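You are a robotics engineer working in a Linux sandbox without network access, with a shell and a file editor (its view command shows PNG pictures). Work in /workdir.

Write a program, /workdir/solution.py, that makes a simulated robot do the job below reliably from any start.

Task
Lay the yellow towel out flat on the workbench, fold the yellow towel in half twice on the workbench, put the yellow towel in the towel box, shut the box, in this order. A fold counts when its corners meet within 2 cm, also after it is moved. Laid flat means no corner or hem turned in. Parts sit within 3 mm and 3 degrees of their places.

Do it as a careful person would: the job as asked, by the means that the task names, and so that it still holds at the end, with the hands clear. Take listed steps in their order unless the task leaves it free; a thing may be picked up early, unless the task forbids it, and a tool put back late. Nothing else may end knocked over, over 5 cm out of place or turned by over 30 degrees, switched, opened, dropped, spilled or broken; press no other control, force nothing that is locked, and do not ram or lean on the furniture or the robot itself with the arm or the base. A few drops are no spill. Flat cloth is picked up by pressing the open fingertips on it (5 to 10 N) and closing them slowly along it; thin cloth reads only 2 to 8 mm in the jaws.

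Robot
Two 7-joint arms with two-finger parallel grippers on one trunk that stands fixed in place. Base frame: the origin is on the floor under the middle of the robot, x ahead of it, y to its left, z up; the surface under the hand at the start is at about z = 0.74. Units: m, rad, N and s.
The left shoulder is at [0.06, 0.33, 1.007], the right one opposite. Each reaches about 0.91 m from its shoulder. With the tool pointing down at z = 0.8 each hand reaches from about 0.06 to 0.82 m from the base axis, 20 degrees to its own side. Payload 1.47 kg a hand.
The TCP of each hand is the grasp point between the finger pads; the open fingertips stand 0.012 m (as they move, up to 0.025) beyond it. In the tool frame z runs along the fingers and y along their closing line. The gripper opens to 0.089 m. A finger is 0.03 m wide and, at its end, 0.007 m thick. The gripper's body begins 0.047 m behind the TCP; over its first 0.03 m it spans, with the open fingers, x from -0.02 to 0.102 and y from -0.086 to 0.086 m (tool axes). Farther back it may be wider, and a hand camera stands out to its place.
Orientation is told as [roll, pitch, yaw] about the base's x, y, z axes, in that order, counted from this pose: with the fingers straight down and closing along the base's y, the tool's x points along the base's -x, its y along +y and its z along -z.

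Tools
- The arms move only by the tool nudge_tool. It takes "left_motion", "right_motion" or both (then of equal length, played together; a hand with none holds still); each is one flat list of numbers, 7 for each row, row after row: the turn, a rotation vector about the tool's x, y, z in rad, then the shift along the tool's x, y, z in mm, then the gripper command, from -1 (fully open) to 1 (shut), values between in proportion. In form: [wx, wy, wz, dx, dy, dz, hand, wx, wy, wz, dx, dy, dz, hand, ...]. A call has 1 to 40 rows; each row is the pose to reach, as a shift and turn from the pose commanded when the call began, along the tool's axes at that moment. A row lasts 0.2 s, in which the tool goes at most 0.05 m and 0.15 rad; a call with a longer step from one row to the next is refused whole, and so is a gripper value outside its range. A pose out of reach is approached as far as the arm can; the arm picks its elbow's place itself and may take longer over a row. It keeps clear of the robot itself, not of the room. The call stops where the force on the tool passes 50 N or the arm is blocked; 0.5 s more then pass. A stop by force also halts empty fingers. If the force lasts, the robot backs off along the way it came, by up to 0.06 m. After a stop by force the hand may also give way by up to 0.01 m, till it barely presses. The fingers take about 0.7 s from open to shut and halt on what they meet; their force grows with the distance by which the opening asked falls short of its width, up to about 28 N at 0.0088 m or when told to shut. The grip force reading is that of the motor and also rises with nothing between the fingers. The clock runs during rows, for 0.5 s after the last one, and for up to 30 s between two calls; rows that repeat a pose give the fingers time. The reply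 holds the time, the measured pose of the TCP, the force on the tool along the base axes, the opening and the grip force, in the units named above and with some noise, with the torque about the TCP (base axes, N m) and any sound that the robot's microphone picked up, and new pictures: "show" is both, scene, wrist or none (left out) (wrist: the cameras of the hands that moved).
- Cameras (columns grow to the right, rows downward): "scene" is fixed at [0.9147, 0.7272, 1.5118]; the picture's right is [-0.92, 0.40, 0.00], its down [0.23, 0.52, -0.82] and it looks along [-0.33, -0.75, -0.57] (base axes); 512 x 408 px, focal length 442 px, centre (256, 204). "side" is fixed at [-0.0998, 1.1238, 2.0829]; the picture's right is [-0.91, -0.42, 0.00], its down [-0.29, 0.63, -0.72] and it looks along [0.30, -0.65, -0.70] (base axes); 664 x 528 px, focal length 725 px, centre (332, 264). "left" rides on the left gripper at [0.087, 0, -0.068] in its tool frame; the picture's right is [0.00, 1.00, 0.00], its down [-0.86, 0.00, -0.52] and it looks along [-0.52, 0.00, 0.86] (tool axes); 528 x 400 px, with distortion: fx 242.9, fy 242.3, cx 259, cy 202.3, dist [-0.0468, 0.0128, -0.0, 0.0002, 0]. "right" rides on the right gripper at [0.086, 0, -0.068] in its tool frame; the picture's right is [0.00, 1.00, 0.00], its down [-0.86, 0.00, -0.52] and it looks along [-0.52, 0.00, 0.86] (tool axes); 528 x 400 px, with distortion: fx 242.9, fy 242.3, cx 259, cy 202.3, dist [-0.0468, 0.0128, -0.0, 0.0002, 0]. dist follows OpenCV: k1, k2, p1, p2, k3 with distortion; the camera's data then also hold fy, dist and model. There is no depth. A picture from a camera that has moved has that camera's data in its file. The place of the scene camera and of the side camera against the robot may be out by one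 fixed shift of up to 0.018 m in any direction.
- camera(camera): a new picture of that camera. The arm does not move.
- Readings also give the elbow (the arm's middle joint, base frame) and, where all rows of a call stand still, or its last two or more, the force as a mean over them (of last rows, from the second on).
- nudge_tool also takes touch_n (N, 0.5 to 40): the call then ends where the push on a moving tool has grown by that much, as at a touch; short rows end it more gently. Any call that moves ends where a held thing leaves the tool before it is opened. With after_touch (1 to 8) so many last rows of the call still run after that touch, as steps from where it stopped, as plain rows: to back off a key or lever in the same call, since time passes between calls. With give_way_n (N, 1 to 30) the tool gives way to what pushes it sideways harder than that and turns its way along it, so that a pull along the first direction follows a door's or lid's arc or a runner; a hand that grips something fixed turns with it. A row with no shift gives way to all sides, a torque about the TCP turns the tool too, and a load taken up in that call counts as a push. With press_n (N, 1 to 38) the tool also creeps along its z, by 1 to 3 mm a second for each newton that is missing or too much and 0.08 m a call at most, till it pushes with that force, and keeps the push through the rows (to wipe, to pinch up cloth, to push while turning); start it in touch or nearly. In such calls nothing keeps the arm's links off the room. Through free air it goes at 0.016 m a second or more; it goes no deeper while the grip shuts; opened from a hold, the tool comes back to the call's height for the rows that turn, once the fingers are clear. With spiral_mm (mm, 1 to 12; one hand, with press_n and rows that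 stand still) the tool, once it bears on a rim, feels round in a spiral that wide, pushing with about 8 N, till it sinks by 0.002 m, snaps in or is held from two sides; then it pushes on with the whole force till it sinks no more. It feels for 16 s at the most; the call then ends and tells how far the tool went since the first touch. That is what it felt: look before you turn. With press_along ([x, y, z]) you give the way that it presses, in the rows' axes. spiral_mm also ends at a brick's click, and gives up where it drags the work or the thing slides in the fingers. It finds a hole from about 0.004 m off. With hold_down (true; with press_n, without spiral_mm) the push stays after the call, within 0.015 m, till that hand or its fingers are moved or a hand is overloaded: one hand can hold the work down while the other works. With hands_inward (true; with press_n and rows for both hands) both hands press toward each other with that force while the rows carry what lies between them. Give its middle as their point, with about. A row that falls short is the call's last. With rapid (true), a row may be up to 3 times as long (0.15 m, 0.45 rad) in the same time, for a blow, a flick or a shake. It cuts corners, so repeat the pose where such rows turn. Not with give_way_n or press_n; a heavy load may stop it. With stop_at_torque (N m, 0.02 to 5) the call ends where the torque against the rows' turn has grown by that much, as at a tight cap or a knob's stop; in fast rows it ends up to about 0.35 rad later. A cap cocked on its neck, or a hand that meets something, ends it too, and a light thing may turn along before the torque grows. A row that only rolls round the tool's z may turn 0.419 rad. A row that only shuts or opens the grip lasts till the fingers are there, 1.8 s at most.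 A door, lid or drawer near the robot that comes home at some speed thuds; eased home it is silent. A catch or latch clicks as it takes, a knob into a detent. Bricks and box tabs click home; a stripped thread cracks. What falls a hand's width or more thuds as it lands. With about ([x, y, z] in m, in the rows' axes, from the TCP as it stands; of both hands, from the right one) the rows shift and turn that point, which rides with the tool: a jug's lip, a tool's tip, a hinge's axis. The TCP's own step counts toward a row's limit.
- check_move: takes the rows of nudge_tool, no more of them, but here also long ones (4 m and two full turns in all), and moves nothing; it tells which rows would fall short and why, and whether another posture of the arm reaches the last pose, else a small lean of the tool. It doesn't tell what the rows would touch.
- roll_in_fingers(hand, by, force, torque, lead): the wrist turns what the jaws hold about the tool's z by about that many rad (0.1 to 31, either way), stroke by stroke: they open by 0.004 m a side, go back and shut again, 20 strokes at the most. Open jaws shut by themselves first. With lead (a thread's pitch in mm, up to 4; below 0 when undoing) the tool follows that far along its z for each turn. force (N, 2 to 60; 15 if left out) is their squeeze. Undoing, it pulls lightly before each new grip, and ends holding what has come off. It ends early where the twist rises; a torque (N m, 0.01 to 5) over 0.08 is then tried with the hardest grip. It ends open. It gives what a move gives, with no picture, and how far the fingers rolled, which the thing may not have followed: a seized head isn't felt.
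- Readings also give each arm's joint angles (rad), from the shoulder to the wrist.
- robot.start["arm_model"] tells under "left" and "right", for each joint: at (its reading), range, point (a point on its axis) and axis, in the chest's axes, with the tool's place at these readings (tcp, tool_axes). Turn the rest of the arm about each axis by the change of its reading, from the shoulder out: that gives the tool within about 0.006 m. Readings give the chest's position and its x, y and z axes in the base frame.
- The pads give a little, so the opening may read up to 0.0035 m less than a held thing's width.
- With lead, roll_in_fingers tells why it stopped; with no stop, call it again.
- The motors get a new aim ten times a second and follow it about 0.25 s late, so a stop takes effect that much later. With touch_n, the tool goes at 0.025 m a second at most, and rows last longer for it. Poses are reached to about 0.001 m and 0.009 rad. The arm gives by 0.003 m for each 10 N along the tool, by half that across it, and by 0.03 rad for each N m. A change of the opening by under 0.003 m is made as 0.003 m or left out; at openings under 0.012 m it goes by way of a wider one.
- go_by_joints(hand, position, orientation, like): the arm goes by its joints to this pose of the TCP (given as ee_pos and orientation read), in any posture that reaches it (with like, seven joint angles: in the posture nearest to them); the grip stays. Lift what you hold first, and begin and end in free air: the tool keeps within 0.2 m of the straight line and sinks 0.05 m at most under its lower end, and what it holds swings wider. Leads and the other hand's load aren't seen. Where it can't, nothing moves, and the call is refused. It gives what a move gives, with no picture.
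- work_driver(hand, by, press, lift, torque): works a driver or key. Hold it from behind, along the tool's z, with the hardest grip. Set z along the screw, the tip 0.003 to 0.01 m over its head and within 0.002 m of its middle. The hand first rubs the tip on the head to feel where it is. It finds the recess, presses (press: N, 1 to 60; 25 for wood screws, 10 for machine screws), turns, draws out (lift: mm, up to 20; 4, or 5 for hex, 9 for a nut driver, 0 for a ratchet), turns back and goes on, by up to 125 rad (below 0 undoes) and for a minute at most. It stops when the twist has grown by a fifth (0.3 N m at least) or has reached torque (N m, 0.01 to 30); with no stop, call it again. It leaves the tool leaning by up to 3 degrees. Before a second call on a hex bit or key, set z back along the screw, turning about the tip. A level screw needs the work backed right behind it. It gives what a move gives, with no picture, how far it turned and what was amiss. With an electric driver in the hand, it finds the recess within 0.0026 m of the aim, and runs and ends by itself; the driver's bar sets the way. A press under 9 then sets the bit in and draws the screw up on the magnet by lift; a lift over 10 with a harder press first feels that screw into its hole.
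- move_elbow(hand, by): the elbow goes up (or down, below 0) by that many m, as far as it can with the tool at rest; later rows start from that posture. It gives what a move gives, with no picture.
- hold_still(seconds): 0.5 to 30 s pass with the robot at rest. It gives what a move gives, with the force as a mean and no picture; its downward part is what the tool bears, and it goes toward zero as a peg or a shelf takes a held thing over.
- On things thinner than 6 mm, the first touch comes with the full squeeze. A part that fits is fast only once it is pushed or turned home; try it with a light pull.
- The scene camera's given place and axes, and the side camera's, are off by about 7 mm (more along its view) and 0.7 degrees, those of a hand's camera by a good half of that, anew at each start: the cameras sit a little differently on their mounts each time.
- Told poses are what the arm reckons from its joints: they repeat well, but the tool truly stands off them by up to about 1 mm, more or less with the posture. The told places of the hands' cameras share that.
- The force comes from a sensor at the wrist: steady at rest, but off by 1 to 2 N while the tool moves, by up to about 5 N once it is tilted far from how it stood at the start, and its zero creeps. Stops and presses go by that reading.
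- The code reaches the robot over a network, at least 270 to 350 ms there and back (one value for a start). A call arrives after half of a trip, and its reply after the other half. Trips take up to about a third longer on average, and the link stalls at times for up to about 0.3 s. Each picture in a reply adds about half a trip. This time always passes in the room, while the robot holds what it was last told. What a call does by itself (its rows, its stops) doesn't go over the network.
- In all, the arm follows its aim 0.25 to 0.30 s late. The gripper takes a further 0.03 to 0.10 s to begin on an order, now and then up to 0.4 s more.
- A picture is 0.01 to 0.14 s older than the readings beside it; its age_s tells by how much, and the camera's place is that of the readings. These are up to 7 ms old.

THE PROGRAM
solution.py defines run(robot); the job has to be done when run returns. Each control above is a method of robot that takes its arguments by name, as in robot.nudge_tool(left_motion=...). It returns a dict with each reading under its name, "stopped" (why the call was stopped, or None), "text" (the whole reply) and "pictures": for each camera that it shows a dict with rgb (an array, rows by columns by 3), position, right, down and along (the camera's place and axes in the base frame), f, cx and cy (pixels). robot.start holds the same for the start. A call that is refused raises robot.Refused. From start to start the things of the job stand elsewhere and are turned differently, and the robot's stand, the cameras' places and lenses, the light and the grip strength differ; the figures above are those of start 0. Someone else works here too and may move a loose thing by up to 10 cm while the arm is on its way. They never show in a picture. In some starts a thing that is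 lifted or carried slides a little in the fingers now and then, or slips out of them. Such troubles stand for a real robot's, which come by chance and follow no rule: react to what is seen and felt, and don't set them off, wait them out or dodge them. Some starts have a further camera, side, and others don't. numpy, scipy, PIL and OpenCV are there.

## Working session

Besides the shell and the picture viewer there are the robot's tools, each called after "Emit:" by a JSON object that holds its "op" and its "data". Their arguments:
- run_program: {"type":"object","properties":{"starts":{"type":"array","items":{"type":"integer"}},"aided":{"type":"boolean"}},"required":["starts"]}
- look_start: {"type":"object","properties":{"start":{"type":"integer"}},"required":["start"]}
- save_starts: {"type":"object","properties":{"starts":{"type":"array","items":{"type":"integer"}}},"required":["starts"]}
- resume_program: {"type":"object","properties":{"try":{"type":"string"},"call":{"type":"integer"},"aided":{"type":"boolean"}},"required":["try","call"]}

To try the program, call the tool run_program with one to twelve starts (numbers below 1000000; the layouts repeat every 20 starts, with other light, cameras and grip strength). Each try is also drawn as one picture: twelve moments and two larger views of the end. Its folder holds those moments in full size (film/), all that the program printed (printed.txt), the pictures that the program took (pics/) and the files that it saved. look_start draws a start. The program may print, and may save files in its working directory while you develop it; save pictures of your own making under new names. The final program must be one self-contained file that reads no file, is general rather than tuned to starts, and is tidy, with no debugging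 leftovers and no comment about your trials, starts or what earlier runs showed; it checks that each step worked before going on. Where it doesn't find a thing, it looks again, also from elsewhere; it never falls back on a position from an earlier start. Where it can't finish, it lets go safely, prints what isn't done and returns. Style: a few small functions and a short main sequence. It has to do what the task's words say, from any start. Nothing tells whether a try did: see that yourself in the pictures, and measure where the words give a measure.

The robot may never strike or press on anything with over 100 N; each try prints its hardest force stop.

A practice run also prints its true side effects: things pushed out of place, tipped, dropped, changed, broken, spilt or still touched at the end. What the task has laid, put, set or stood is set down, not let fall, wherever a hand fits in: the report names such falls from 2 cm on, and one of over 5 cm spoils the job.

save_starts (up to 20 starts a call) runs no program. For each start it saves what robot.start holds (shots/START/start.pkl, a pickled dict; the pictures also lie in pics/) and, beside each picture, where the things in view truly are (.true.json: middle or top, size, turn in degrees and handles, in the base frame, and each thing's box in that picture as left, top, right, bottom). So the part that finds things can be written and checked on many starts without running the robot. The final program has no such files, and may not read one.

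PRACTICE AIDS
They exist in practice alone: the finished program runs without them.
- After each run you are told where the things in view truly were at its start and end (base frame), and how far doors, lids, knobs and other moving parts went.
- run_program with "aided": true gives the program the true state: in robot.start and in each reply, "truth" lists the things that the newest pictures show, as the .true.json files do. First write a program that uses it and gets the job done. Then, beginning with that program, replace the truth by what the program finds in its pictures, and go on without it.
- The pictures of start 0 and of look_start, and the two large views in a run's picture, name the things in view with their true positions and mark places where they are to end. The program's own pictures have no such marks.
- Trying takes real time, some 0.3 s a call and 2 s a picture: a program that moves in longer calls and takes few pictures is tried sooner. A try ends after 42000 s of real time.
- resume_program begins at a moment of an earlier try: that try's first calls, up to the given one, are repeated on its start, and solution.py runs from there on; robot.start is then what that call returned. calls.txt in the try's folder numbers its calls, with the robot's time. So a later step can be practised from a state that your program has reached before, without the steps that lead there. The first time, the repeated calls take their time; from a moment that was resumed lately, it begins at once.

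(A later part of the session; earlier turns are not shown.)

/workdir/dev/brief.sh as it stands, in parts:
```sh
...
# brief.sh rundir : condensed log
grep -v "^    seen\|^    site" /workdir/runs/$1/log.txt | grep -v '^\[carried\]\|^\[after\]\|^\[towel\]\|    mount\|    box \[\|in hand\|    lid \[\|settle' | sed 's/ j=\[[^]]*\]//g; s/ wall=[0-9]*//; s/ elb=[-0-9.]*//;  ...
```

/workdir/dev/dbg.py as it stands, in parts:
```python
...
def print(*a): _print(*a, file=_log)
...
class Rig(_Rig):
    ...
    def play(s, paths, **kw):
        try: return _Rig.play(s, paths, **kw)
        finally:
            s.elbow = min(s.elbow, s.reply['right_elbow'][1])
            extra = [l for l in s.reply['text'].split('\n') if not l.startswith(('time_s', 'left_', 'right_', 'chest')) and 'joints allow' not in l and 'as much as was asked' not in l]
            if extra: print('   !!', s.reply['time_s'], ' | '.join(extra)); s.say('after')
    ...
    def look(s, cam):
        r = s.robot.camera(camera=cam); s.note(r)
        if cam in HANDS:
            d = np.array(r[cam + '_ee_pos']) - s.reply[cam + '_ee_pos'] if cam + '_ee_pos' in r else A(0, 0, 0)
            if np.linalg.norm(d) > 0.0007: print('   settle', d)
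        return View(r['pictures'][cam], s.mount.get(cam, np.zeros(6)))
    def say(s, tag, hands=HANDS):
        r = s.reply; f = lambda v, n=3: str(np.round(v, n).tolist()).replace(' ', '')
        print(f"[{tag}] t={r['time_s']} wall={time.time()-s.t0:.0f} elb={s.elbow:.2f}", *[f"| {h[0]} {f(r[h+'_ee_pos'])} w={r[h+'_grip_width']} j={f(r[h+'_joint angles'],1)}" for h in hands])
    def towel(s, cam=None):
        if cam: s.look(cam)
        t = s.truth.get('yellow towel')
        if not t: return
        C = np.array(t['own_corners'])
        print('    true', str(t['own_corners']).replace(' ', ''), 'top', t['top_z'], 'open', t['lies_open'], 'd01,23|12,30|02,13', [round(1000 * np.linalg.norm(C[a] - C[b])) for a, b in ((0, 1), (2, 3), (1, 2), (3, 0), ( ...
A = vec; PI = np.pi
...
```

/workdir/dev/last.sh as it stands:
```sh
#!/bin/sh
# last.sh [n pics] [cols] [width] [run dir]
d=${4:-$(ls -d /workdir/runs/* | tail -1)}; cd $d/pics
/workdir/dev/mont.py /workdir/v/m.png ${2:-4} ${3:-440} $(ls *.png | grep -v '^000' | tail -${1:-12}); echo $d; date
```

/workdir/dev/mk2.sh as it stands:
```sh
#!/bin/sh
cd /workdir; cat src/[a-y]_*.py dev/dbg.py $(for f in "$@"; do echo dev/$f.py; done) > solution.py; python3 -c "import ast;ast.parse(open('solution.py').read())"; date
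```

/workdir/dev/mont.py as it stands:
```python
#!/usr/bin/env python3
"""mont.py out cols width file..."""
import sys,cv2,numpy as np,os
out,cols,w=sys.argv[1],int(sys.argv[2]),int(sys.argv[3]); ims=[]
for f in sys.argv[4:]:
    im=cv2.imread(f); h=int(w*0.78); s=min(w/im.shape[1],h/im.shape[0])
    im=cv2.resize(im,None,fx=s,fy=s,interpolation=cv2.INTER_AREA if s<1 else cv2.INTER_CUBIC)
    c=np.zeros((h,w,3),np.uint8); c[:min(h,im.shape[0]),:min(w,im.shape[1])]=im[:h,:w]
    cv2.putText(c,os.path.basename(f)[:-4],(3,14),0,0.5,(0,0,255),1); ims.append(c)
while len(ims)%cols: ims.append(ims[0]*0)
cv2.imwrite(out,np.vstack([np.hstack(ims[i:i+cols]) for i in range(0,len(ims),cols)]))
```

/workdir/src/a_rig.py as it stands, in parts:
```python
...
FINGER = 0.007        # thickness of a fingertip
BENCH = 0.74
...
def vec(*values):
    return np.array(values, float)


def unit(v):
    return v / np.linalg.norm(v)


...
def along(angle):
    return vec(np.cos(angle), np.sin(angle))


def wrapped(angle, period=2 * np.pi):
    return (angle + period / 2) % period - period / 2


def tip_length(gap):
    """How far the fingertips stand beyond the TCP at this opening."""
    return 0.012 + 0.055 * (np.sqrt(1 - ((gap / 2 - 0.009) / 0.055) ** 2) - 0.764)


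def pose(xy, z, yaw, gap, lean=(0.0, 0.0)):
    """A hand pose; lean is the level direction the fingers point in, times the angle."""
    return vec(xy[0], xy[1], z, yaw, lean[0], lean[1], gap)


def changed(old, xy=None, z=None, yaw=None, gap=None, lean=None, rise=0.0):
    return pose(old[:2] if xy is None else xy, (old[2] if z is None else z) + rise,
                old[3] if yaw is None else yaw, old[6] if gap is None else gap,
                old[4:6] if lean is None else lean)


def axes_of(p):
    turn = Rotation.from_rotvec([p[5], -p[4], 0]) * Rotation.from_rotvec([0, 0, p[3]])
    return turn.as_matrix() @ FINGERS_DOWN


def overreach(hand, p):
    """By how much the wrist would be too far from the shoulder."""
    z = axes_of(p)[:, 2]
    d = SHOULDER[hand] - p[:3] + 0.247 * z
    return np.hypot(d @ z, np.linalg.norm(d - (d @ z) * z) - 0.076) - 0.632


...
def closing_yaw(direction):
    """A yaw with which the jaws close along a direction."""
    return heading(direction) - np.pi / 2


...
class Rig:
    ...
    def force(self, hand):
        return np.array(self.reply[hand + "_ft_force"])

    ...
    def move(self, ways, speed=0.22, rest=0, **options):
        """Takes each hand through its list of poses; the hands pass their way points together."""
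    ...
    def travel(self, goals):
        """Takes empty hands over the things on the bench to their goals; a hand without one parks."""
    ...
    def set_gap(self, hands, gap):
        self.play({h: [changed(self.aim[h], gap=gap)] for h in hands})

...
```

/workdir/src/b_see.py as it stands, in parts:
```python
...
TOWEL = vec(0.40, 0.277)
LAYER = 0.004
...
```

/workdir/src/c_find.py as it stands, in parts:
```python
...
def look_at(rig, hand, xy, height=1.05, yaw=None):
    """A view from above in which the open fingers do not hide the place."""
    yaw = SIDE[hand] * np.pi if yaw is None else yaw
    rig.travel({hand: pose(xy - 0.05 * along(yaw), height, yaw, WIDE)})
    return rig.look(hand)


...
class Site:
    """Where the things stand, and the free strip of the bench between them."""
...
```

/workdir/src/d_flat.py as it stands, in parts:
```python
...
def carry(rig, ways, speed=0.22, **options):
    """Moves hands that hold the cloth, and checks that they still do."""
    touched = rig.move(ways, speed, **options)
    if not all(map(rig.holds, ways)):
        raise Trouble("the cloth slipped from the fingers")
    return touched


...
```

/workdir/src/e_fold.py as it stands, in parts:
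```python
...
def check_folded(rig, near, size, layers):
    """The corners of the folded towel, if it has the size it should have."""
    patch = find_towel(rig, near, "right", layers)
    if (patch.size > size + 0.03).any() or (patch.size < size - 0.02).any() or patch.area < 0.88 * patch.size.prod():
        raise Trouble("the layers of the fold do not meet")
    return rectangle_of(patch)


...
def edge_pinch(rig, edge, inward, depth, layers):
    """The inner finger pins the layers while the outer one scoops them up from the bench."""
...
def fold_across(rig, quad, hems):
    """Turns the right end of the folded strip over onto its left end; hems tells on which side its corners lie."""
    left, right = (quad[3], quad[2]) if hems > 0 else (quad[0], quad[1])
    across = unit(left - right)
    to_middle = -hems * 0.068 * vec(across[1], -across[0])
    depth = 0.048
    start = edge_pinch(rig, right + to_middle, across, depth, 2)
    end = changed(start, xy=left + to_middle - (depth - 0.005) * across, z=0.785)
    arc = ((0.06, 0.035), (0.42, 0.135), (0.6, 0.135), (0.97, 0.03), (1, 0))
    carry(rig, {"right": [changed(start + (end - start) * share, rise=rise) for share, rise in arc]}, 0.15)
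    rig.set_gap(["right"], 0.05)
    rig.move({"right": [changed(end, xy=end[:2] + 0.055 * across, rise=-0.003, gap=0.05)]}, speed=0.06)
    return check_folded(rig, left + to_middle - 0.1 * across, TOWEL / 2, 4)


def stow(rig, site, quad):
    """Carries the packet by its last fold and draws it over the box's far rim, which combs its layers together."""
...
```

View /workdir/v/m.png

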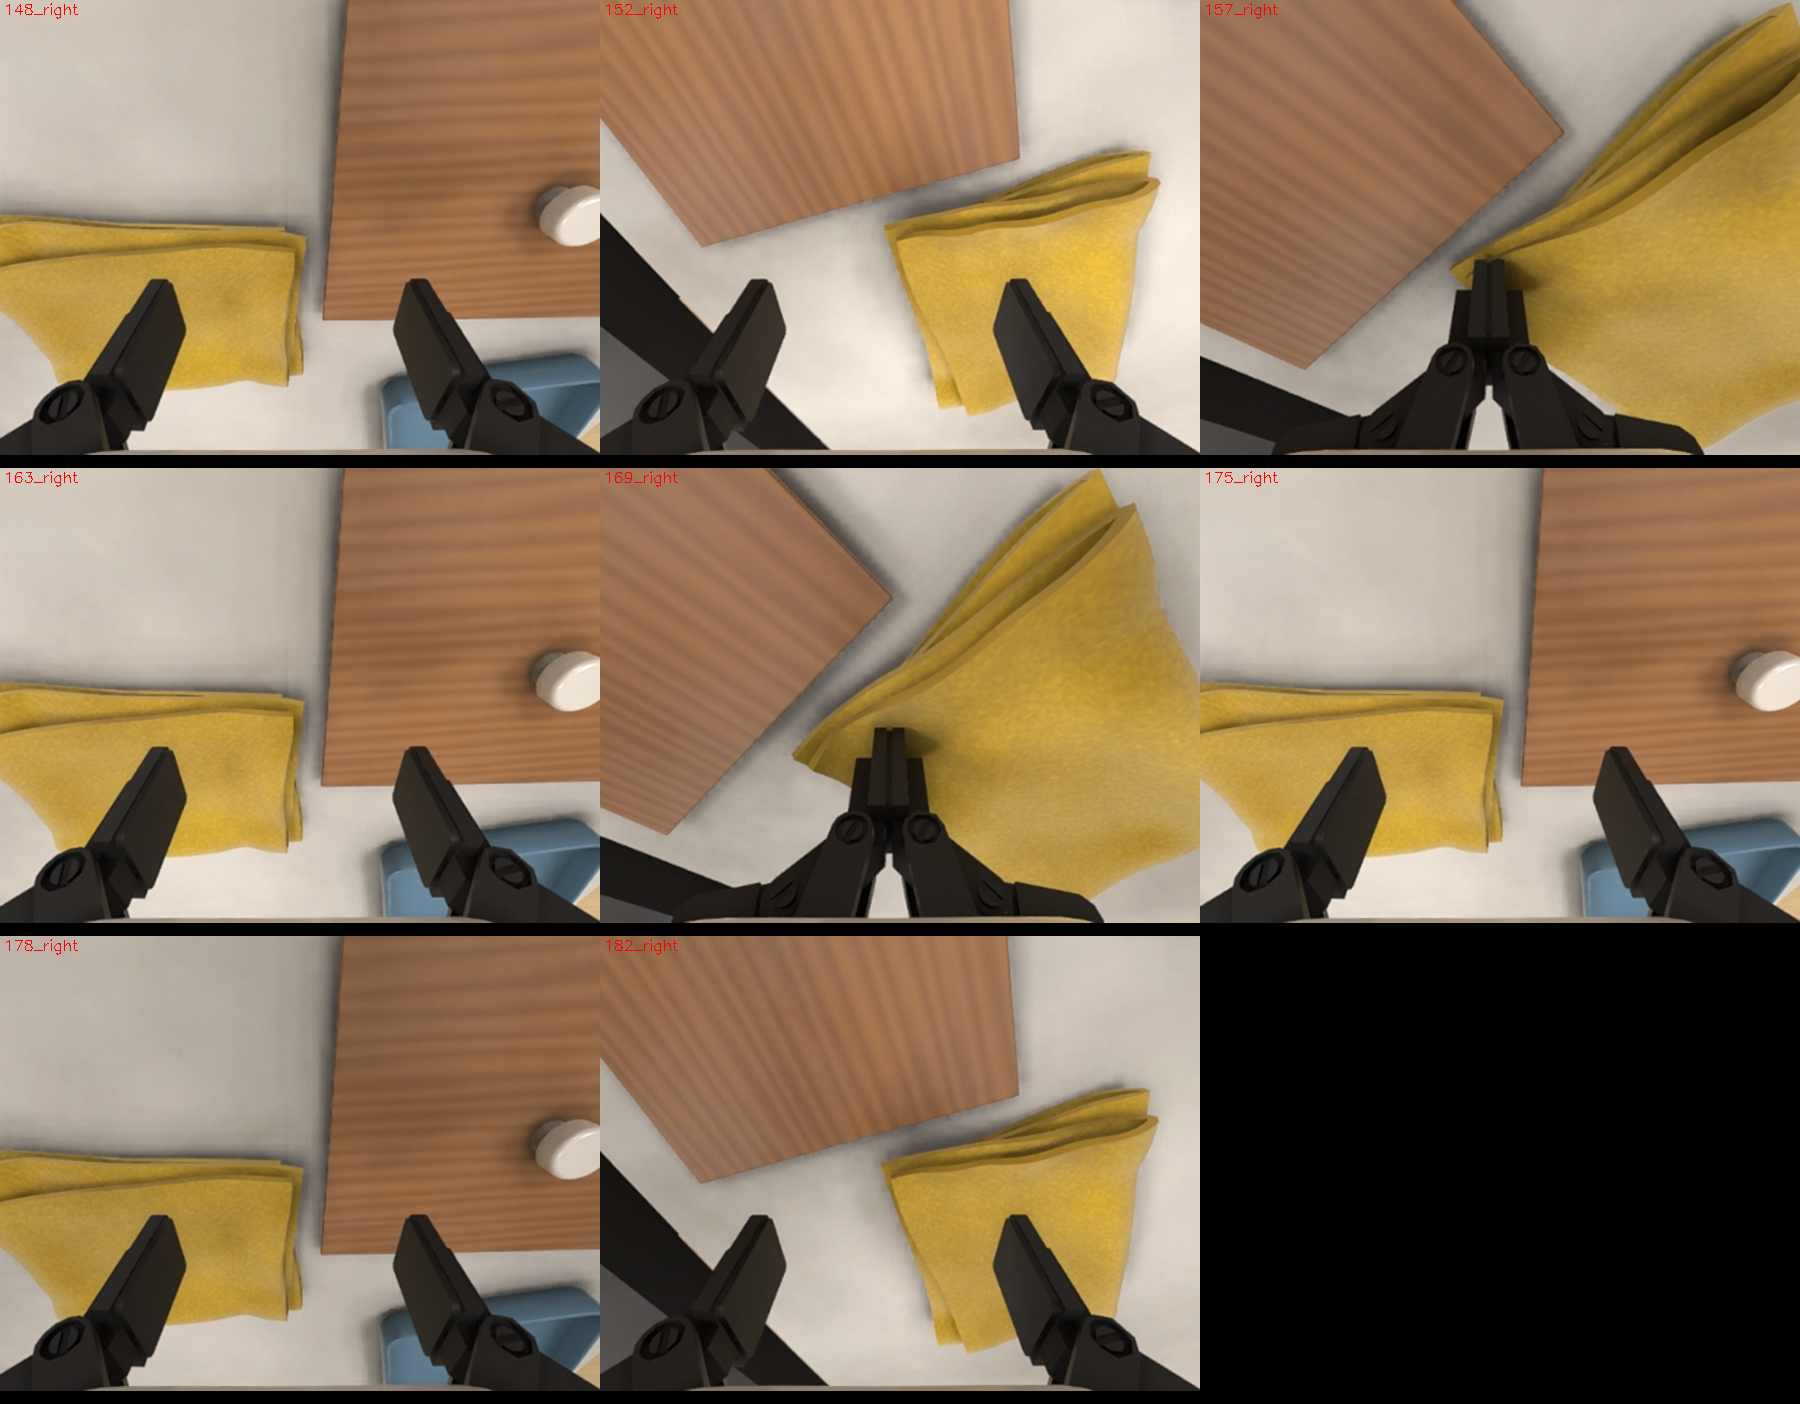

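```bash
cd /workdir
grep -n "camera" runs/017_start12/calls.txt | cut -d: -f2 | cut -d' ' -f1,2 | tr '\n' ';'; cat > dev/h2.py <<'EOF'

def stepwise():
    _carry = carry
    def c2(rig, ways, *a, **k):
        for i in range(len(ways['right'])):
            _carry(rig, {h: [w[i]] for h, w in ways.items()}, *a, **k); rig.towel('right')
    globals()['carry'] = c2
    _sg = Rig.set_gap
    def sg(s, *a): _sg(s, *a); print('  opened'); s.towel('right')
    Rig.set_gap = sg
    _ep = edge_pinch
    def ep(rig, *a, **k):
        r = _ep(rig, *a, **k); rig.towel('right'); return r
    globals()['edge_pinch'] = ep

def run(robot):
    rig = Rig(robot)
    c = np.array(rig.towel('right')['centre'][:2])
    quad = check_folded(rig, c, TOWEL * (1, 0.5), 2)
    C = np.array(rig.truth['yellow towel']['own_corners'])
    stepwise()
    fold_across(rig, quad, 1 if C[:, 0].mean() > c[0] else -1)
EOF
dev/mk2.sh h2
```

```text
2 6.1;4 8.0;6 12.0;8 16.2;10 20.2;12 24.2;14 26.6;16 29.5;18 33.1;26 48.7;28 53.8;30 56.0;38 82.7;40 85.5;48 108.0;59 138.2;70 172.2;81 204.6;90 228.6;98 248.8;100 252.7;102 256.7;111 286.0;113 287.8;115 292.7;122 309.4;124 312.5;126 314.3;128 319.1;130 321.8;138 338.7;140 343.9;142 347.9;148 361.8;150 363.8;152 365.6;154 369.6;156 371.6;160 378.9;163 386.5;167 392.1;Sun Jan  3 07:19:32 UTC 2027
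```

Emit:
{"op": "resume_program", "data": {"try": "017_start12", "call": 90, "aided": true}}

```text
start 12: the program ran to its end; ended at 258 s after 22 calls; force stops 0; side effects: none; picture: runs/019_start12/film.png
truly, at the start (base frame, m): yellow towel middle [0.738, 0.248, 0.762], its own corners [[0.79, 0.215, 0.76], [0.793, 0.359, 0.796], [0.61, 0.273, 0.776], [0.703, 0.119, 0.747]], 33% lying open; workbench top [0.697, -0.145, 0.74], turned -90.0 degrees; towel box top [0.517, -0.485, 0.745], turned -90.0 degrees; towel box lid middle [0.471, 0.198, 0.757], turned -7.0 degrees; drip tray middle [0.74, 0.245, 0.754], turned -59.0 degrees
truly, at the end (base frame, m): yellow towel middle [0.512, -0.001, 0.753], its own corners [[0.443, 0.088, 0.761], [0.446, 0.105, 0.754], [0.441, 0.087, 0.75], [0.45, 0.082, 0.743]], 28% lying open; workbench top [0.697, -0.145, 0.74], turned -90.0 degrees; towel box top [0.517, -0.485, 0.745], turned -90.0 degrees; towel box lid middle [0.476, 0.229, 0.757], turned 0.0 degrees; drip tray middle [0.74, 0.245, 0.754], turned -59.0 degrees
```

```bash
cd /workdir && grep -v "seen\|settle" runs/019_start12/log.txt | sed 's/ j=\[[^]]*\]//g; s/ wall=[0-9]*//; s/ elb=[-0-9.]*//; s/d01,23|12,30|02,13//; s/0\.\([0-9]\)/.\1/g' | cut -c1-170; dev/last.sh 8 4 460 /workdir/runs/019_start12
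```

```text
    true [[.448,-.313,.745],[.444,-.305,.753],[.444,.078,.753],[.452,.073,.745]] top .76 open .52  [12, 12, 383, 386, 391, 378]
[towel] t=231.2
    true [[.448,-.313,.745],[.444,-.305,.753],[.444,.078,.753],[.452,.073,.745]] top .76 open .52  [12, 12, 383, 386, 391, 378]
    quad [[.437,.081],[.439,-.31],[.577,-.309],[.576,.09]]
== fold_across
[edge pinched] t=239.9 | r [.507,-.276,.772] w=.0092
    true [[.453,-.287,.749],[.45,-.286,.762],[.444,.078,.753],[.452,.073,.745]] top .774 open .5  [13, 12, 364, 360, 365, 359]
[carried] t=241.7 | r [.506,-.258,.806] w=.0085
    true [[.449,-.268,.786],[.449,-.269,.8],[.444,.078,.753],[.452,.073,.745]] top .808 open .47  [14, 12, 350, 343, 348, 346]
[carried] t=244.3 | r [.507,-.142,.911] w=.0085
    true [[.449,-.151,.891],[.451,-.156,.903],[.444,.078,.753],[.452,.073,.745]] top .912 open .33  [13, 12, 278, 267, 267, 278]
[carried] t=246.0 | r [.506,-.088,.912] w=.0085
    true [[.449,-.096,.893],[.45,-.102,.906],[.444,.078,.753],[.452,.073,.745]] top .914 open .29  [14, 12, 236, 225, 223, 238]
[carried] t=248.8 | r [.504,.03,.814] w=.0085
    true [[.448,.018,.797],[.448,.015,.808],[.444,.078,.753],[.452,.073,.745]] top .818 open .27  [11, 12, 84, 76, 75, 86]
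[carried] t=25.5 | r [.505,.039,.787] w=.0085
    true [[.45,.028,.772],[.449,.026,.782],[.444,.078,.752],[.452,.073,.745]] top .792 open .26  [10, 12, 60, 53, 54, 60]
  opened
    true [[.446,.061,.767],[.448,.075,.771],[.441,.061,.751],[.45,.057,.744]] top .778 open .27  [15, 12, 25, 24, 17, 33]
[towel] t=257.6
    true [[.443,.088,.761],[.446,.105,.754],[.441,.087,.75],[.45,.082,.743]] top .776 open .28  [19, 12, 19, 20, 11, 26]
    quad [[.432,.107],[.435,-.107],[.579,-.099],[.576,.092]]
/workdir/runs/019_start12
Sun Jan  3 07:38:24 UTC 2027
```

View /workdir/v/m.png

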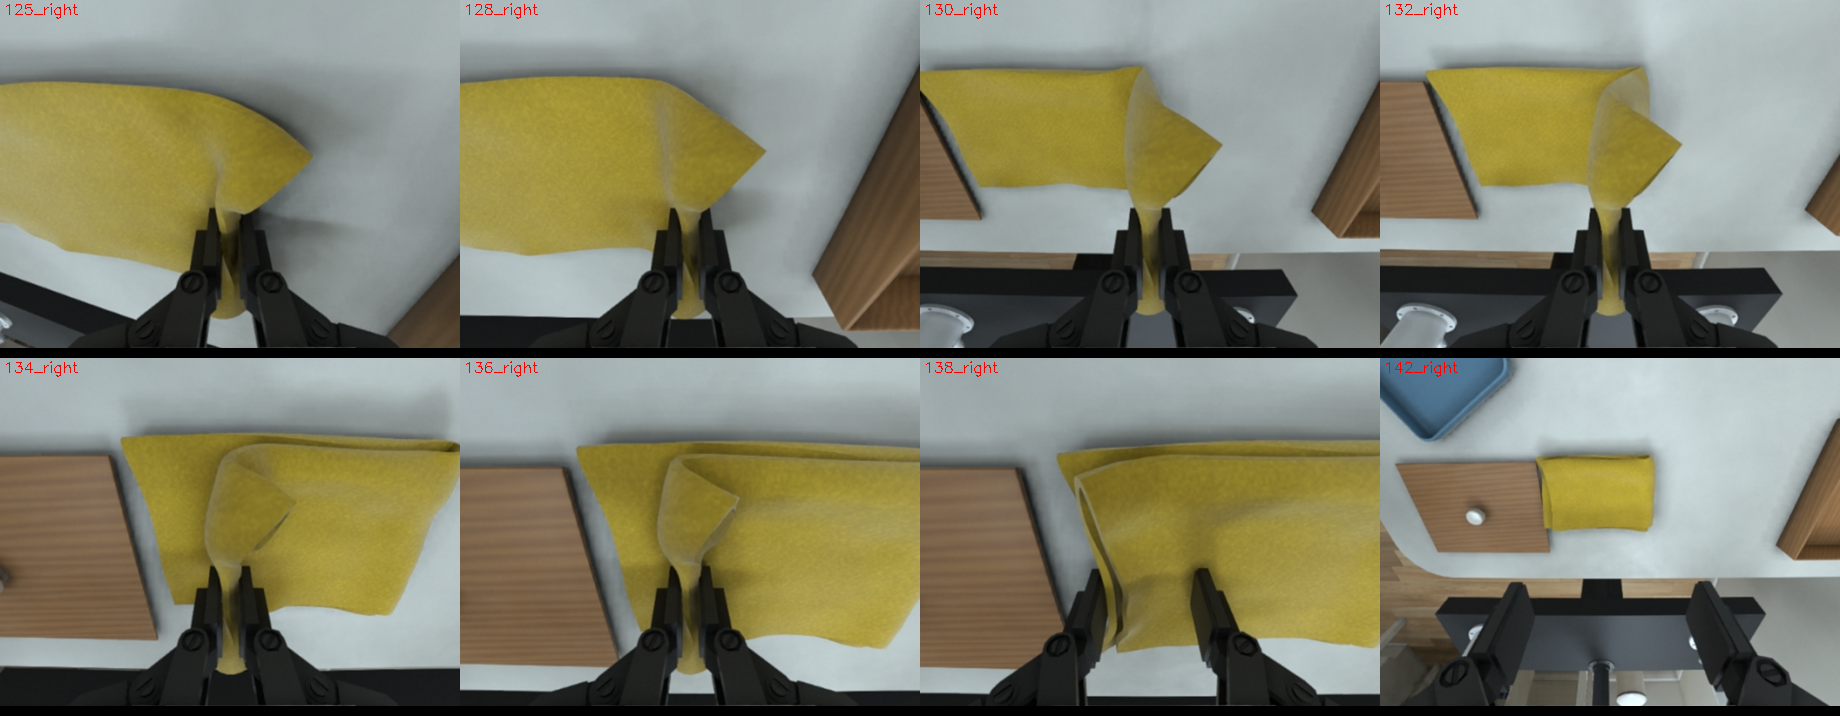

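```bash
cd /workdir
cat > dev/s.sh <<'EOF'
#!/bin/sh
# s.sh [rundir] : short log of the last run
d=${1:-$(ls /workdir/runs | tail -1)}
grep -v "seen\|settle\|^\[towel\]" /workdir/runs/$d/log.txt | sed 's/ j=\[[^]]*\]//g; s/ wall=[0-9]*//; s/ elb=[-0-9.]*//; s/d01,23|12,30|02,13//; s/\([^0-9]\)0\./\1./g' | cut -c1-170
EOF
chmod +x dev/s.sh
python3 - <<'EOF'
s=open('dev/dbg.py').read()
s=s.replace("""'d01,23|12,30|02,13', [round(1000 * np.linalg.norm(C[a] - C[b])) for a, b in ((0, 1), (2, 3), (1, 2), (3, 0), (0, 2), (1, 3))]); return t""",
"""*([] if np.ptp(C[:, :2], axis=0).max() < 0.07 else [[round(1000 * np.linalg.norm(C[a] - C[b])) for a, b in ((0, 1), (2, 3), (1, 2), (3, 0), (0, 2), (1, 3))]]),
              *([] if np.ptp(C[:, :2], axis=0).max() >= 0.07 else ['REL', str(np.round(1000 * (C[np.argsort(C[:, 2])] - C[np.argmin(C[:, 2])])[1:]).astype(int).tolist()).replace(' ', ''), 'MAX', round(1000 * max(np.linalg.norm((a - b)[:2]) for a in C for b in C))])); return t""")
open('dev/dbg.py','w').write(s)
EOF
cat > dev/h3.py <<'EOF'

def fold_across(rig, quad, hems):
    left, right = (quad[3], quad[2]) if hems > 0 else (quad[0], quad[1])
    across = unit(left - right)
    to_middle = -hems * 0.068 * vec(across[1], -across[0])
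    depth = 0.048
    start = edge_pinch(rig, right + to_middle, across, depth, 2)
    end = changed(start, xy=left + to_middle - (depth - 0.000) * across, z=0.795)
    arc = ((0.06, 0.035), (0.42, 0.13), (0.6, 0.13), (0.97, 0.025), (1, 0))
    carry(rig, {"right": [changed(start + (end - start) * share, rise=rise) for share, rise in arc]}, 0.15)
    rig.towel('right')
    rig.set_gap(["right"], 0.055)
    rig.towel('right')
    rig.move({"right": [changed(end, xy=end[:2] + 0.03 * across, gap=0.055)]}, speed=0.06)
    rig.towel('right')
    rig.move({"right": [changed(end, xy=end[:2] + 0.07 * across, gap=0.055)]}, speed=0.06)
    rig.towel('right')
    return check_folded(rig, left + to_middle - 0.1 * across, TOWEL / 2, 4)

def run(robot):
    rig = Rig(robot)
    c = np.array(rig.towel('right')['centre'][:2])
    quad = check_folded(rig, c, TOWEL * (1, 0.5), 2)
    C = np.array(rig.truth['yellow towel']['own_corners'])
    fold_across(rig, quad, 1 if C[:, 0].mean() > c[0] else -1)
EOF
dev/mk2.sh h3
```

```text
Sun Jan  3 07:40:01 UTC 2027
```

Emit:
{"op": "resume_program", "data": {"try": "017_start12", "call": 90, "aided": true}}

```text
start 12: the program ran to its end; ended at 254 s after 16 calls; force stops 0; side effects: none; picture: runs/020_start12/film.png
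truly, at the start (base frame, m): yellow towel middle [0.738, 0.248, 0.762], its own corners [[0.79, 0.215, 0.76], [0.793, 0.359, 0.796], [0.61, 0.273, 0.776], [0.703, 0.119, 0.747]], 33% lying open; workbench top [0.697, -0.145, 0.74], turned -90.0 degrees; towel box top [0.517, -0.485, 0.745], turned -90.0 degrees; towel box lid middle [0.471, 0.198, 0.757], turned -7.0 degrees; drip tray middle [0.74, 0.245, 0.754], turned -59.0 degrees
truly, at the end (base frame, m): yellow towel middle [0.513, -0.011, 0.753], its own corners [[0.443, 0.077, 0.764], [0.445, 0.094, 0.752], [0.444, 0.078, 0.749], [0.452, 0.073, 0.743]], 28% lying open; workbench top [0.697, -0.145, 0.74], turned -90.0 degrees; towel box top [0.517, -0.485, 0.745], turned -90.0 degrees; towel box lid middle [0.476, 0.229, 0.757], turned 0.0 degrees; drip tray middle [0.74, 0.245, 0.754], turned -59.0 degrees
```

```bash
cd /workdir && dev/s.sh | tail -9; dev/last.sh 5 5 380
```

```text
    quad [[.436,.081],[.439,-.31],[.577,-.309],[.576,.09]]
[edge pinched] t=239.7 | r [.506,-.276,.771] w=.0092
[carried] t=243.8 | r [.504,.034,.796] w=.0085
    true [[.447,.017,.776],[.45,.015,.783],[.444,.078,.754],[.452,.073,.745]] top .799 open .27 REL [[-8,5,9],[-5,-56,31],[-2,-58,38]] MAX 63
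    true [[.445,.064,.787],[.449,.073,.794],[.444,.078,.751],[.452,.074,.744]] top .794 open .27 REL [[-8,4,7],[-7,-10,43],[-3,-1,50]] MAX 14
    true [[.443,.077,.764],[.445,.094,.752],[.444,.078,.749],[.452,.073,.743]] top .777 open .28 REL [[-8,5,6],[-7,21,9],[-9,4,21]] MAX 22
    true [[.443,.077,.764],[.445,.094,.752],[.444,.078,.749],[.452,.073,.743]] top .777 open .28 REL [[-8,5,6],[-7,21,9],[-9,4,21]] MAX 22
    true [[.443,.077,.764],[.445,.094,.752],[.444,.078,.749],[.452,.073,.743]] top .777 open .28 REL [[-8,5,6],[-7,21,9],[-9,4,21]] MAX 22
    quad [[.431,.096],[.435,-.116],[.578,-.107],[.577,.08]]
/workdir/runs/020_start12
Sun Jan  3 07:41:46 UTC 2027
```

View /workdir/v/m.png

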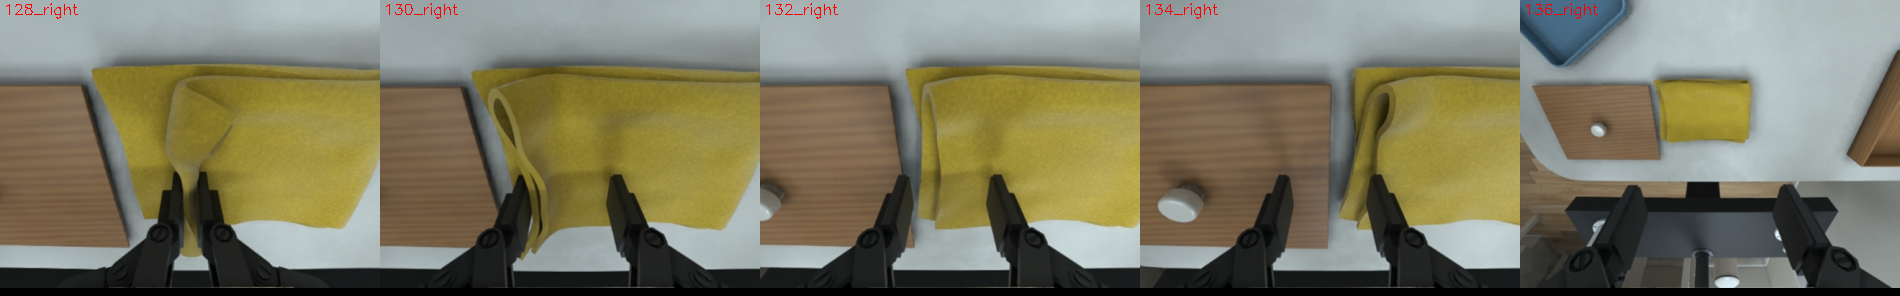

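```bash
cd /workdir && python3 - <<'EOF'
s=open('src/e_fold.py').read()
old=s[s.index("    end = changed(start, xy=left + to_middle - (depth - 0.005)"):s.index("    return check_folded(rig, left + to_middle - 0.1")]
new='''    end = changed(start, xy=left + to_middle - (depth + 0.006) * across, z=0.795)
    arc = ((0.06, 0.035), (0.42, 0.13), (0.6, 0.13), (0.97, 0.025), (1, 0))
    carry(rig, {"right": [changed(start + (end - start) * share, rise=rise) for share, rise in arc]}, 0.15)
    rig.set_gap(["right"], 0.055)
    rig.move({"right": [changed(end, xy=end[:2] + 0.05 * across, gap=0.055)]}, speed=0.06)
'''
open('src/e_fold.py','w').write(s.replace(old,new))
EOF
cat > dev/h4.py <<'EOF'

def stepwise(side=False):
    _carry = carry
    def c2(rig, ways, *a, **k):
        for i in range(len(ways['right'])):
            _carry(rig, {h: [w[i]] for h, w in ways.items()}, *a, **k); rig.towel('right')
            if side: rig.look('scene')
    globals()['carry'] = c2
    _ep = edge_pinch
    def ep(rig, *a, **k):
        r = _ep(rig, *a, **k); rig.towel('right'); return r
    globals()['edge_pinch'] = ep

def setup(robot):
    rig = Rig(robot); site = Site.__new__(Site)
    rig.look('scene'); b = rig.truth['towel box']; site.box = A(*(b.get('top') or b['centre'])[:2], 0); rig.aside['right'] = site.box[1]
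    t = rig.towel('right')
    return rig, site, np.array(t['centre'][:2]), np.array(t['own_corners'])

def run(robot):
    rig, site, c, C = setup(robot)
    quad = check_folded(rig, c, TOWEL * (1, 0.5), 2)
    quad = fold_across(rig, quad, 1 if C[:, 0].mean() > c[0] else -1)
    stepwise(True)
    stow(rig, site, quad); rig.towel('right')
    look_at(rig, 'right', site.box[:2], 0.95, -1.5 * PI); rig.towel()
EOF
dev/mk2.sh h4
```

```text
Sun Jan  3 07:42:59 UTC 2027
```

Emit:
{"op": "resume_program", "data": {"try": "017_start12", "call": 90, "aided": true}}

```text
start 12: the program ran to its end; ended at 291 s after 47 calls; force stops 0; side effects: none; picture: runs/021_start12/film.png
truly, at the start (base frame, m): yellow towel middle [0.738, 0.248, 0.762], its own corners [[0.79, 0.215, 0.76], [0.793, 0.359, 0.796], [0.61, 0.273, 0.776], [0.703, 0.119, 0.747]], 33% lying open; workbench top [0.697, -0.145, 0.74], turned -90.0 degrees; towel box top [0.517, -0.485, 0.745], turned -90.0 degrees; towel box lid middle [0.471, 0.198, 0.757], turned -7.0 degrees; drip tray middle [0.74, 0.245, 0.754], turned -59.0 degrees
truly, at the end (base frame, m): yellow towel middle [0.511, -0.484, 0.758], its own corners [[0.584, -0.4, 0.764], [0.6, -0.411, 0.759], [0.591, -0.398, 0.752], [0.607, -0.424, 0.751]], 27% lying open; workbench top [0.697, -0.145, 0.74], turned -90.0 degrees; towel box top [0.517, -0.485, 0.745], turned -90.0 degrees; towel box lid middle [0.476, 0.229, 0.757], turned 0.0 degrees; towel box middle [0.517, -0.485, 0.767], turned -90.0 degrees
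```

```bash
cd /workdir && dev/s.sh | tail -28 | sed 's/true \[\[.*\]\] top/top/'; d=$(ls -d runs/* | tail -1); cd $d/pics; /workdir/dev/mont.py /workdir/v/m.png 4 460 $(ls *right.png | tail -12)
```

```text
== fold_across
[edge pinched] t=240.5 | r [.507,-.276,.771] w=.0092
[carried] t=244.5 | r [.504,.028,.796] w=.0088
    top .775 open .28 REL [[-9,5,6],[-8,12,12],[-9,-2,19]] MAX 14
    quad [[.432,.082],[.437,-.122],[.578,-.108],[.577,.085]]
== stow
[edge pinched] t=258.8 | r [.508,-.092,.774] w=.0144
    top .781 open .25 REL [[-9,5,6],[-10,9,12],[-10,-6,19]] MAX 15
[carried] t=260.9 | r [.507,-.075,.814] w=.0131
    top .816 open .22 REL [[-9,5,7],[-10,9,12],[-10,-7,18]] MAX 16
[carried] t=264.1 | r [.506,.026,.94] w=.0131
    top .941 open .09 REL [[-12,-2,6],[-14,13,10],[-26,30,38]] MAX 40
[carried] t=266.7 | r [.505,.025,1.02] w=.0131
    top 1.021 open .08 REL [[-19,22,29],[-38,3,33],[-35,27,58]] MAX 44
[carried] t=272.2 | r [.687,-.485,1.021] w=.0121
    top 1.02 open .08 REL [[26,20,29],[12,37,34],[37,33,56]] MAX 50
[carried] t=274.7 | r [.687,-.485,.966] w=.0121
    top .964 open .08 REL [[30,22,29],[10,37,32],[42,34,56]] MAX 54
[carried] t=277.5 | r [.617,-.485,.929] w=.0121
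    top .928 open .12 REL [[4,21,8],[-4,34,11],[8,35,36]] MAX 36
[carried] t=280.2 | r [.557,-.485,.895] w=.0121
    top .895 open .19 REL [[2,32,23],[9,18,25],[4,32,54]] MAX 32
[carried] t=282.8 | r [.516,-.486,.85] w=.0121
    top .85 open .19 REL [[12,-26,3],[9,-13,8],[-7,-1,12]] MAX 31
[carried] t=285.7 | r [.449,-.486,.796] w=.0121
    top .796 open .24 REL [[-16,26,1],[-7,13,9],[-24,23,14]] MAX 33
    top .794 open .26 REL [[-16,26,1],[-7,13,8],[-23,24,13]] MAX 33
    top .786 open .27 REL [[-16,26,1],[-7,13,8],[-23,24,13]] MAX 33
```

View /workdir/v/m.png

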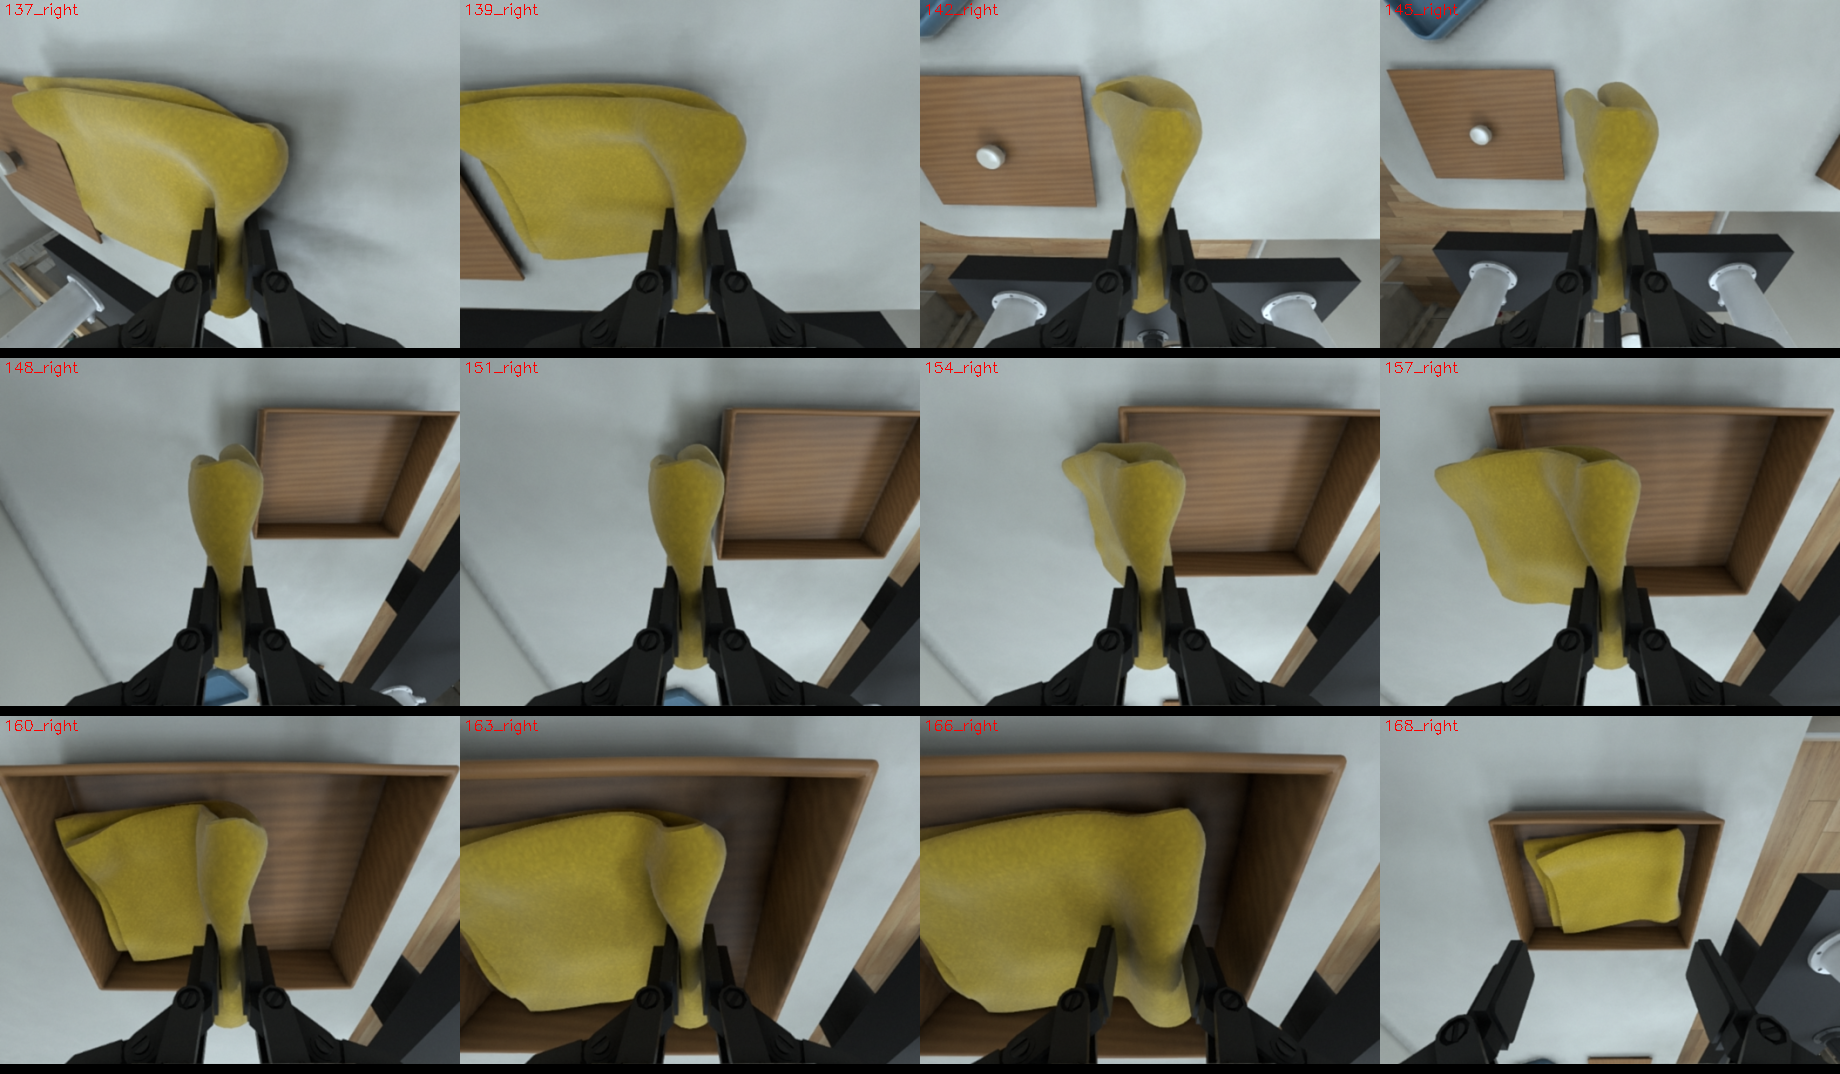

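```bash
cd /workdir
grep -n "camera" runs/021_start12/calls.txt | cut -d: -f2 | cut -d' ' -f1,2 | tr '\n' ';'
cat > dev/h5.py <<'EOF'

def edge_pinch(rig, edge, inward, depth, layers, bundle=None):
    pin = vec(*(edge + depth * inward), BENCH + layers * LAYER - 0.0007)
    yaw = -np.pi + wrapped(closing_yaw(inward), np.pi)

    def at(gap):
        tilt = min(0.48, np.arcsin((pin[2] - BENCH - 0.001) / (gap + FINGER)))
        p = pose((0, 0), 0, yaw, gap, inward * tilt)
        p[:3] = pin - vec(*(inward * np.cos(tilt)), np.sin(tilt)) * gap / 2 - axes_of(p)[:, 2] * tip_length(gap)
        return p

    closing = [at(gap) for gap in np.linspace(depth + 0.004 + 0.002 * layers, bundle or 0.012 + 0.003 * layers, 8)]
    rig.travel({"right": changed(closing[0], rise=0.024)})
    rig.move({"right": closing[:1]}, speed=0.03, rest=1)
    print('  down', rig.force('right'), overreach('right', closing[0]), overreach('right', closing[-1])); rig.towel('right')
    rig.play({"right": closing[1:] + [changed(closing[-1], gap=0)]})
    rig.say('pinched', ['right']); rig.towel('right')
    return changed(rig.aim["right"], lean=(0, 0))

def stow(rig, site, quad):
    across = unit(quad[0] + quad[3] - quad[1] - quad[2])
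    held = edge_pinch(rig, (quad[0] + quad[3]) / 2, -across, 0.06, 4, 0.034)
    carry(rig, {"right": [changed(held, xy=held[:2] - shift * across, z=z) for shift, z in ((0.02, 0.82), (0.12, 0.94), (0.12, 1.02))]}, 0.15)
    ahead, yaw = along(site.box[2]), site.box[2] - 1.5 * np.pi
    way = [pose(site.box[:2] + x * ahead, z, yaw, 0) for x, z in ((-0.08, 1.02), (-0.08, 0.95), (-0.03, 0.925), (0.02, 0.875), (0.058, 0.80))]
    carry(rig, {"right": way[:1]}, 0.18, rest=2)
    carry(rig, {"right": way[1:]}, 0.1)
    rig.set_gap(["right"], 0.06)

def run(robot):
    rig, site, c, C = setup(robot)
    quad = check_folded(rig, c, TOWEL / 2, 4)
    _carry = carry
    def c2(rig, ways, *a, **k):
        for p in ways['right']: _carry(rig, {'right': [p]}, *a, **k); rig.towel('right')
    globals()['carry'] = c2
    stow(rig, site, quad); rig.towel('right')
    look_at(rig, 'right', site.box[:2], 0.95, -1.5 * PI); rig.towel()
EOF
dev/mk2.sh h4 h5
```

```text
2 6.1;4 8.0;6 12.0;8 16.2;10 20.2;12 24.2;14 26.6;16 29.5;18 33.1;26 48.7;28 53.8;30 56.0;38 82.7;40 85.5;48 108.0;59 138.2;70 172.2;81 204.6;90 228.6;91 229.0;92 229.6;94 232.1;102 250.8;106 259.1;108 261.3;109 261.7;111 264.4;112 264.9;114 267.1;115 267.6;117 272.5;118 273.0;120 275.0;121 275.5;123 277.8;124 278.3;126 280.5;127 281.0;129 283.1;130 283.6;132 286.0;133 286.5;135 288.6;137 291.1;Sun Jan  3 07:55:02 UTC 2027
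```

Emit:
{"op": "resume_program", "data": {"try": "021_start12", "call": 102, "aided": true}}

```text
start 12: the program ran to its end; ended at 289 s after 29 calls; force stops 0; side effects: none; picture: runs/022_start12/film.png
truly, at the start (base frame, m): yellow towel middle [0.738, 0.248, 0.762], its own corners [[0.79, 0.215, 0.76], [0.793, 0.359, 0.796], [0.61, 0.273, 0.776], [0.703, 0.119, 0.747]], 33% lying open; workbench top [0.697, -0.145, 0.74], turned -90.0 degrees; towel box top [0.517, -0.485, 0.745], turned -90.0 degrees; towel box lid middle [0.471, 0.198, 0.757], turned -7.0 degrees; drip tray middle [0.74, 0.245, 0.754], turned -59.0 degrees
truly, at the end (base frame, m): yellow towel middle [0.543, -0.495, 0.761], its own corners [[0.614, -0.42, 0.767], [0.63, -0.428, 0.764], [0.632, -0.432, 0.76], [0.635, -0.449, 0.77]], 25% lying open; workbench top [0.697, -0.145, 0.74], turned -90.0 degrees; towel box top [0.517, -0.485, 0.745], turned -90.0 degrees; towel box lid middle [0.478, 0.213, 0.757], turned -1.0 degrees; towel box middle [0.517, -0.485, 0.767], turned -90.0 degrees
```

```bash
cd /workdir && dev/s.sh | tail -28 | sed 's/true \[\[.*\]\] top/top/'; d=$(ls -d runs/* | tail -1); cd $d/pics; /workdir/dev/mont.py /workdir/v/m.png 4 440 $(ls *right.png | tail -12)
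```

```text
    top .775 open .28 REL [[-9,5,6],[-8,12,12],[-9,-2,19]] MAX 14
    top .775 open .28 REL [[-9,5,6],[-8,12,12],[-9,-2,19]] MAX 14
    quad [[.43,.083],[.436,-.122],[.578,-.108],[.577,.084]]
  down [-2.  -1.   6.4] -.08504216302807166 -.06411728407700701
    top .774 open .28 REL [[-9,5,7],[-9,12,12],[-9,-2,20]] MAX 15
[pinched] t=262.5 | r [.505,.047,.775] w=.0121
    top .795 open .24 REL [[-4,9,8],[-3,13,12],[-19,-4,42]] MAX 23
[carried] t=265.3 | r [.504,.028,.82] w=.0112
    top .836 open .23 REL [[-6,-6,3],[-5,-3,14],[-21,-33,39]] MAX 39
[carried] t=267.9 | r [.506,-.072,.94] w=.0112
    top .954 open .07 REL [[10,3,9],[2,4,12],[-16,-29,35]] MAX 41
[carried] t=269.9 | r [.506,-.071,1.02] w=.0112
    top 1.035 open .08 REL [[11,3,8],[3,4,11],[-15,-29,35]] MAX 41
[carried] t=274.3 | r [.435,-.485,1.02] w=.0108
    top 1.038 open .09 REL [[14,-16,2],[2,1,6],[-31,27,33]] MAX 62
[carried] t=277.3 | r [.437,-.486,.951] w=.0108
    top .968 open .09 REL [[13,-16,2],[2,0,7],[-31,26,33]] MAX 61
[carried] t=279.2 | r [.487,-.485,.925] w=.0108
    top .942 open .1 REL [[12,-14,1],[2,0,6],[-32,27,32]] MAX 60
[carried] t=281.6 | r [.537,-.486,.875] w=.0108
    top .892 open .17 REL [[14,-16,1],[2,0,6],[-31,26,34]] MAX 62
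[carried] t=283.9 | r [.575,-.485,.8] w=.0108
    top .819 open .22 REL [[2,0,6],[6,-13,15],[-24,25,32]] MAX 48
    top .81 open .25 REL [[-11,12,4],[-14,18,11],[-39,33,25]] MAX 51
    top .805 open .25 REL [[-2,4,4],[-18,12,7],[3,-17,10]] MAX 36
```

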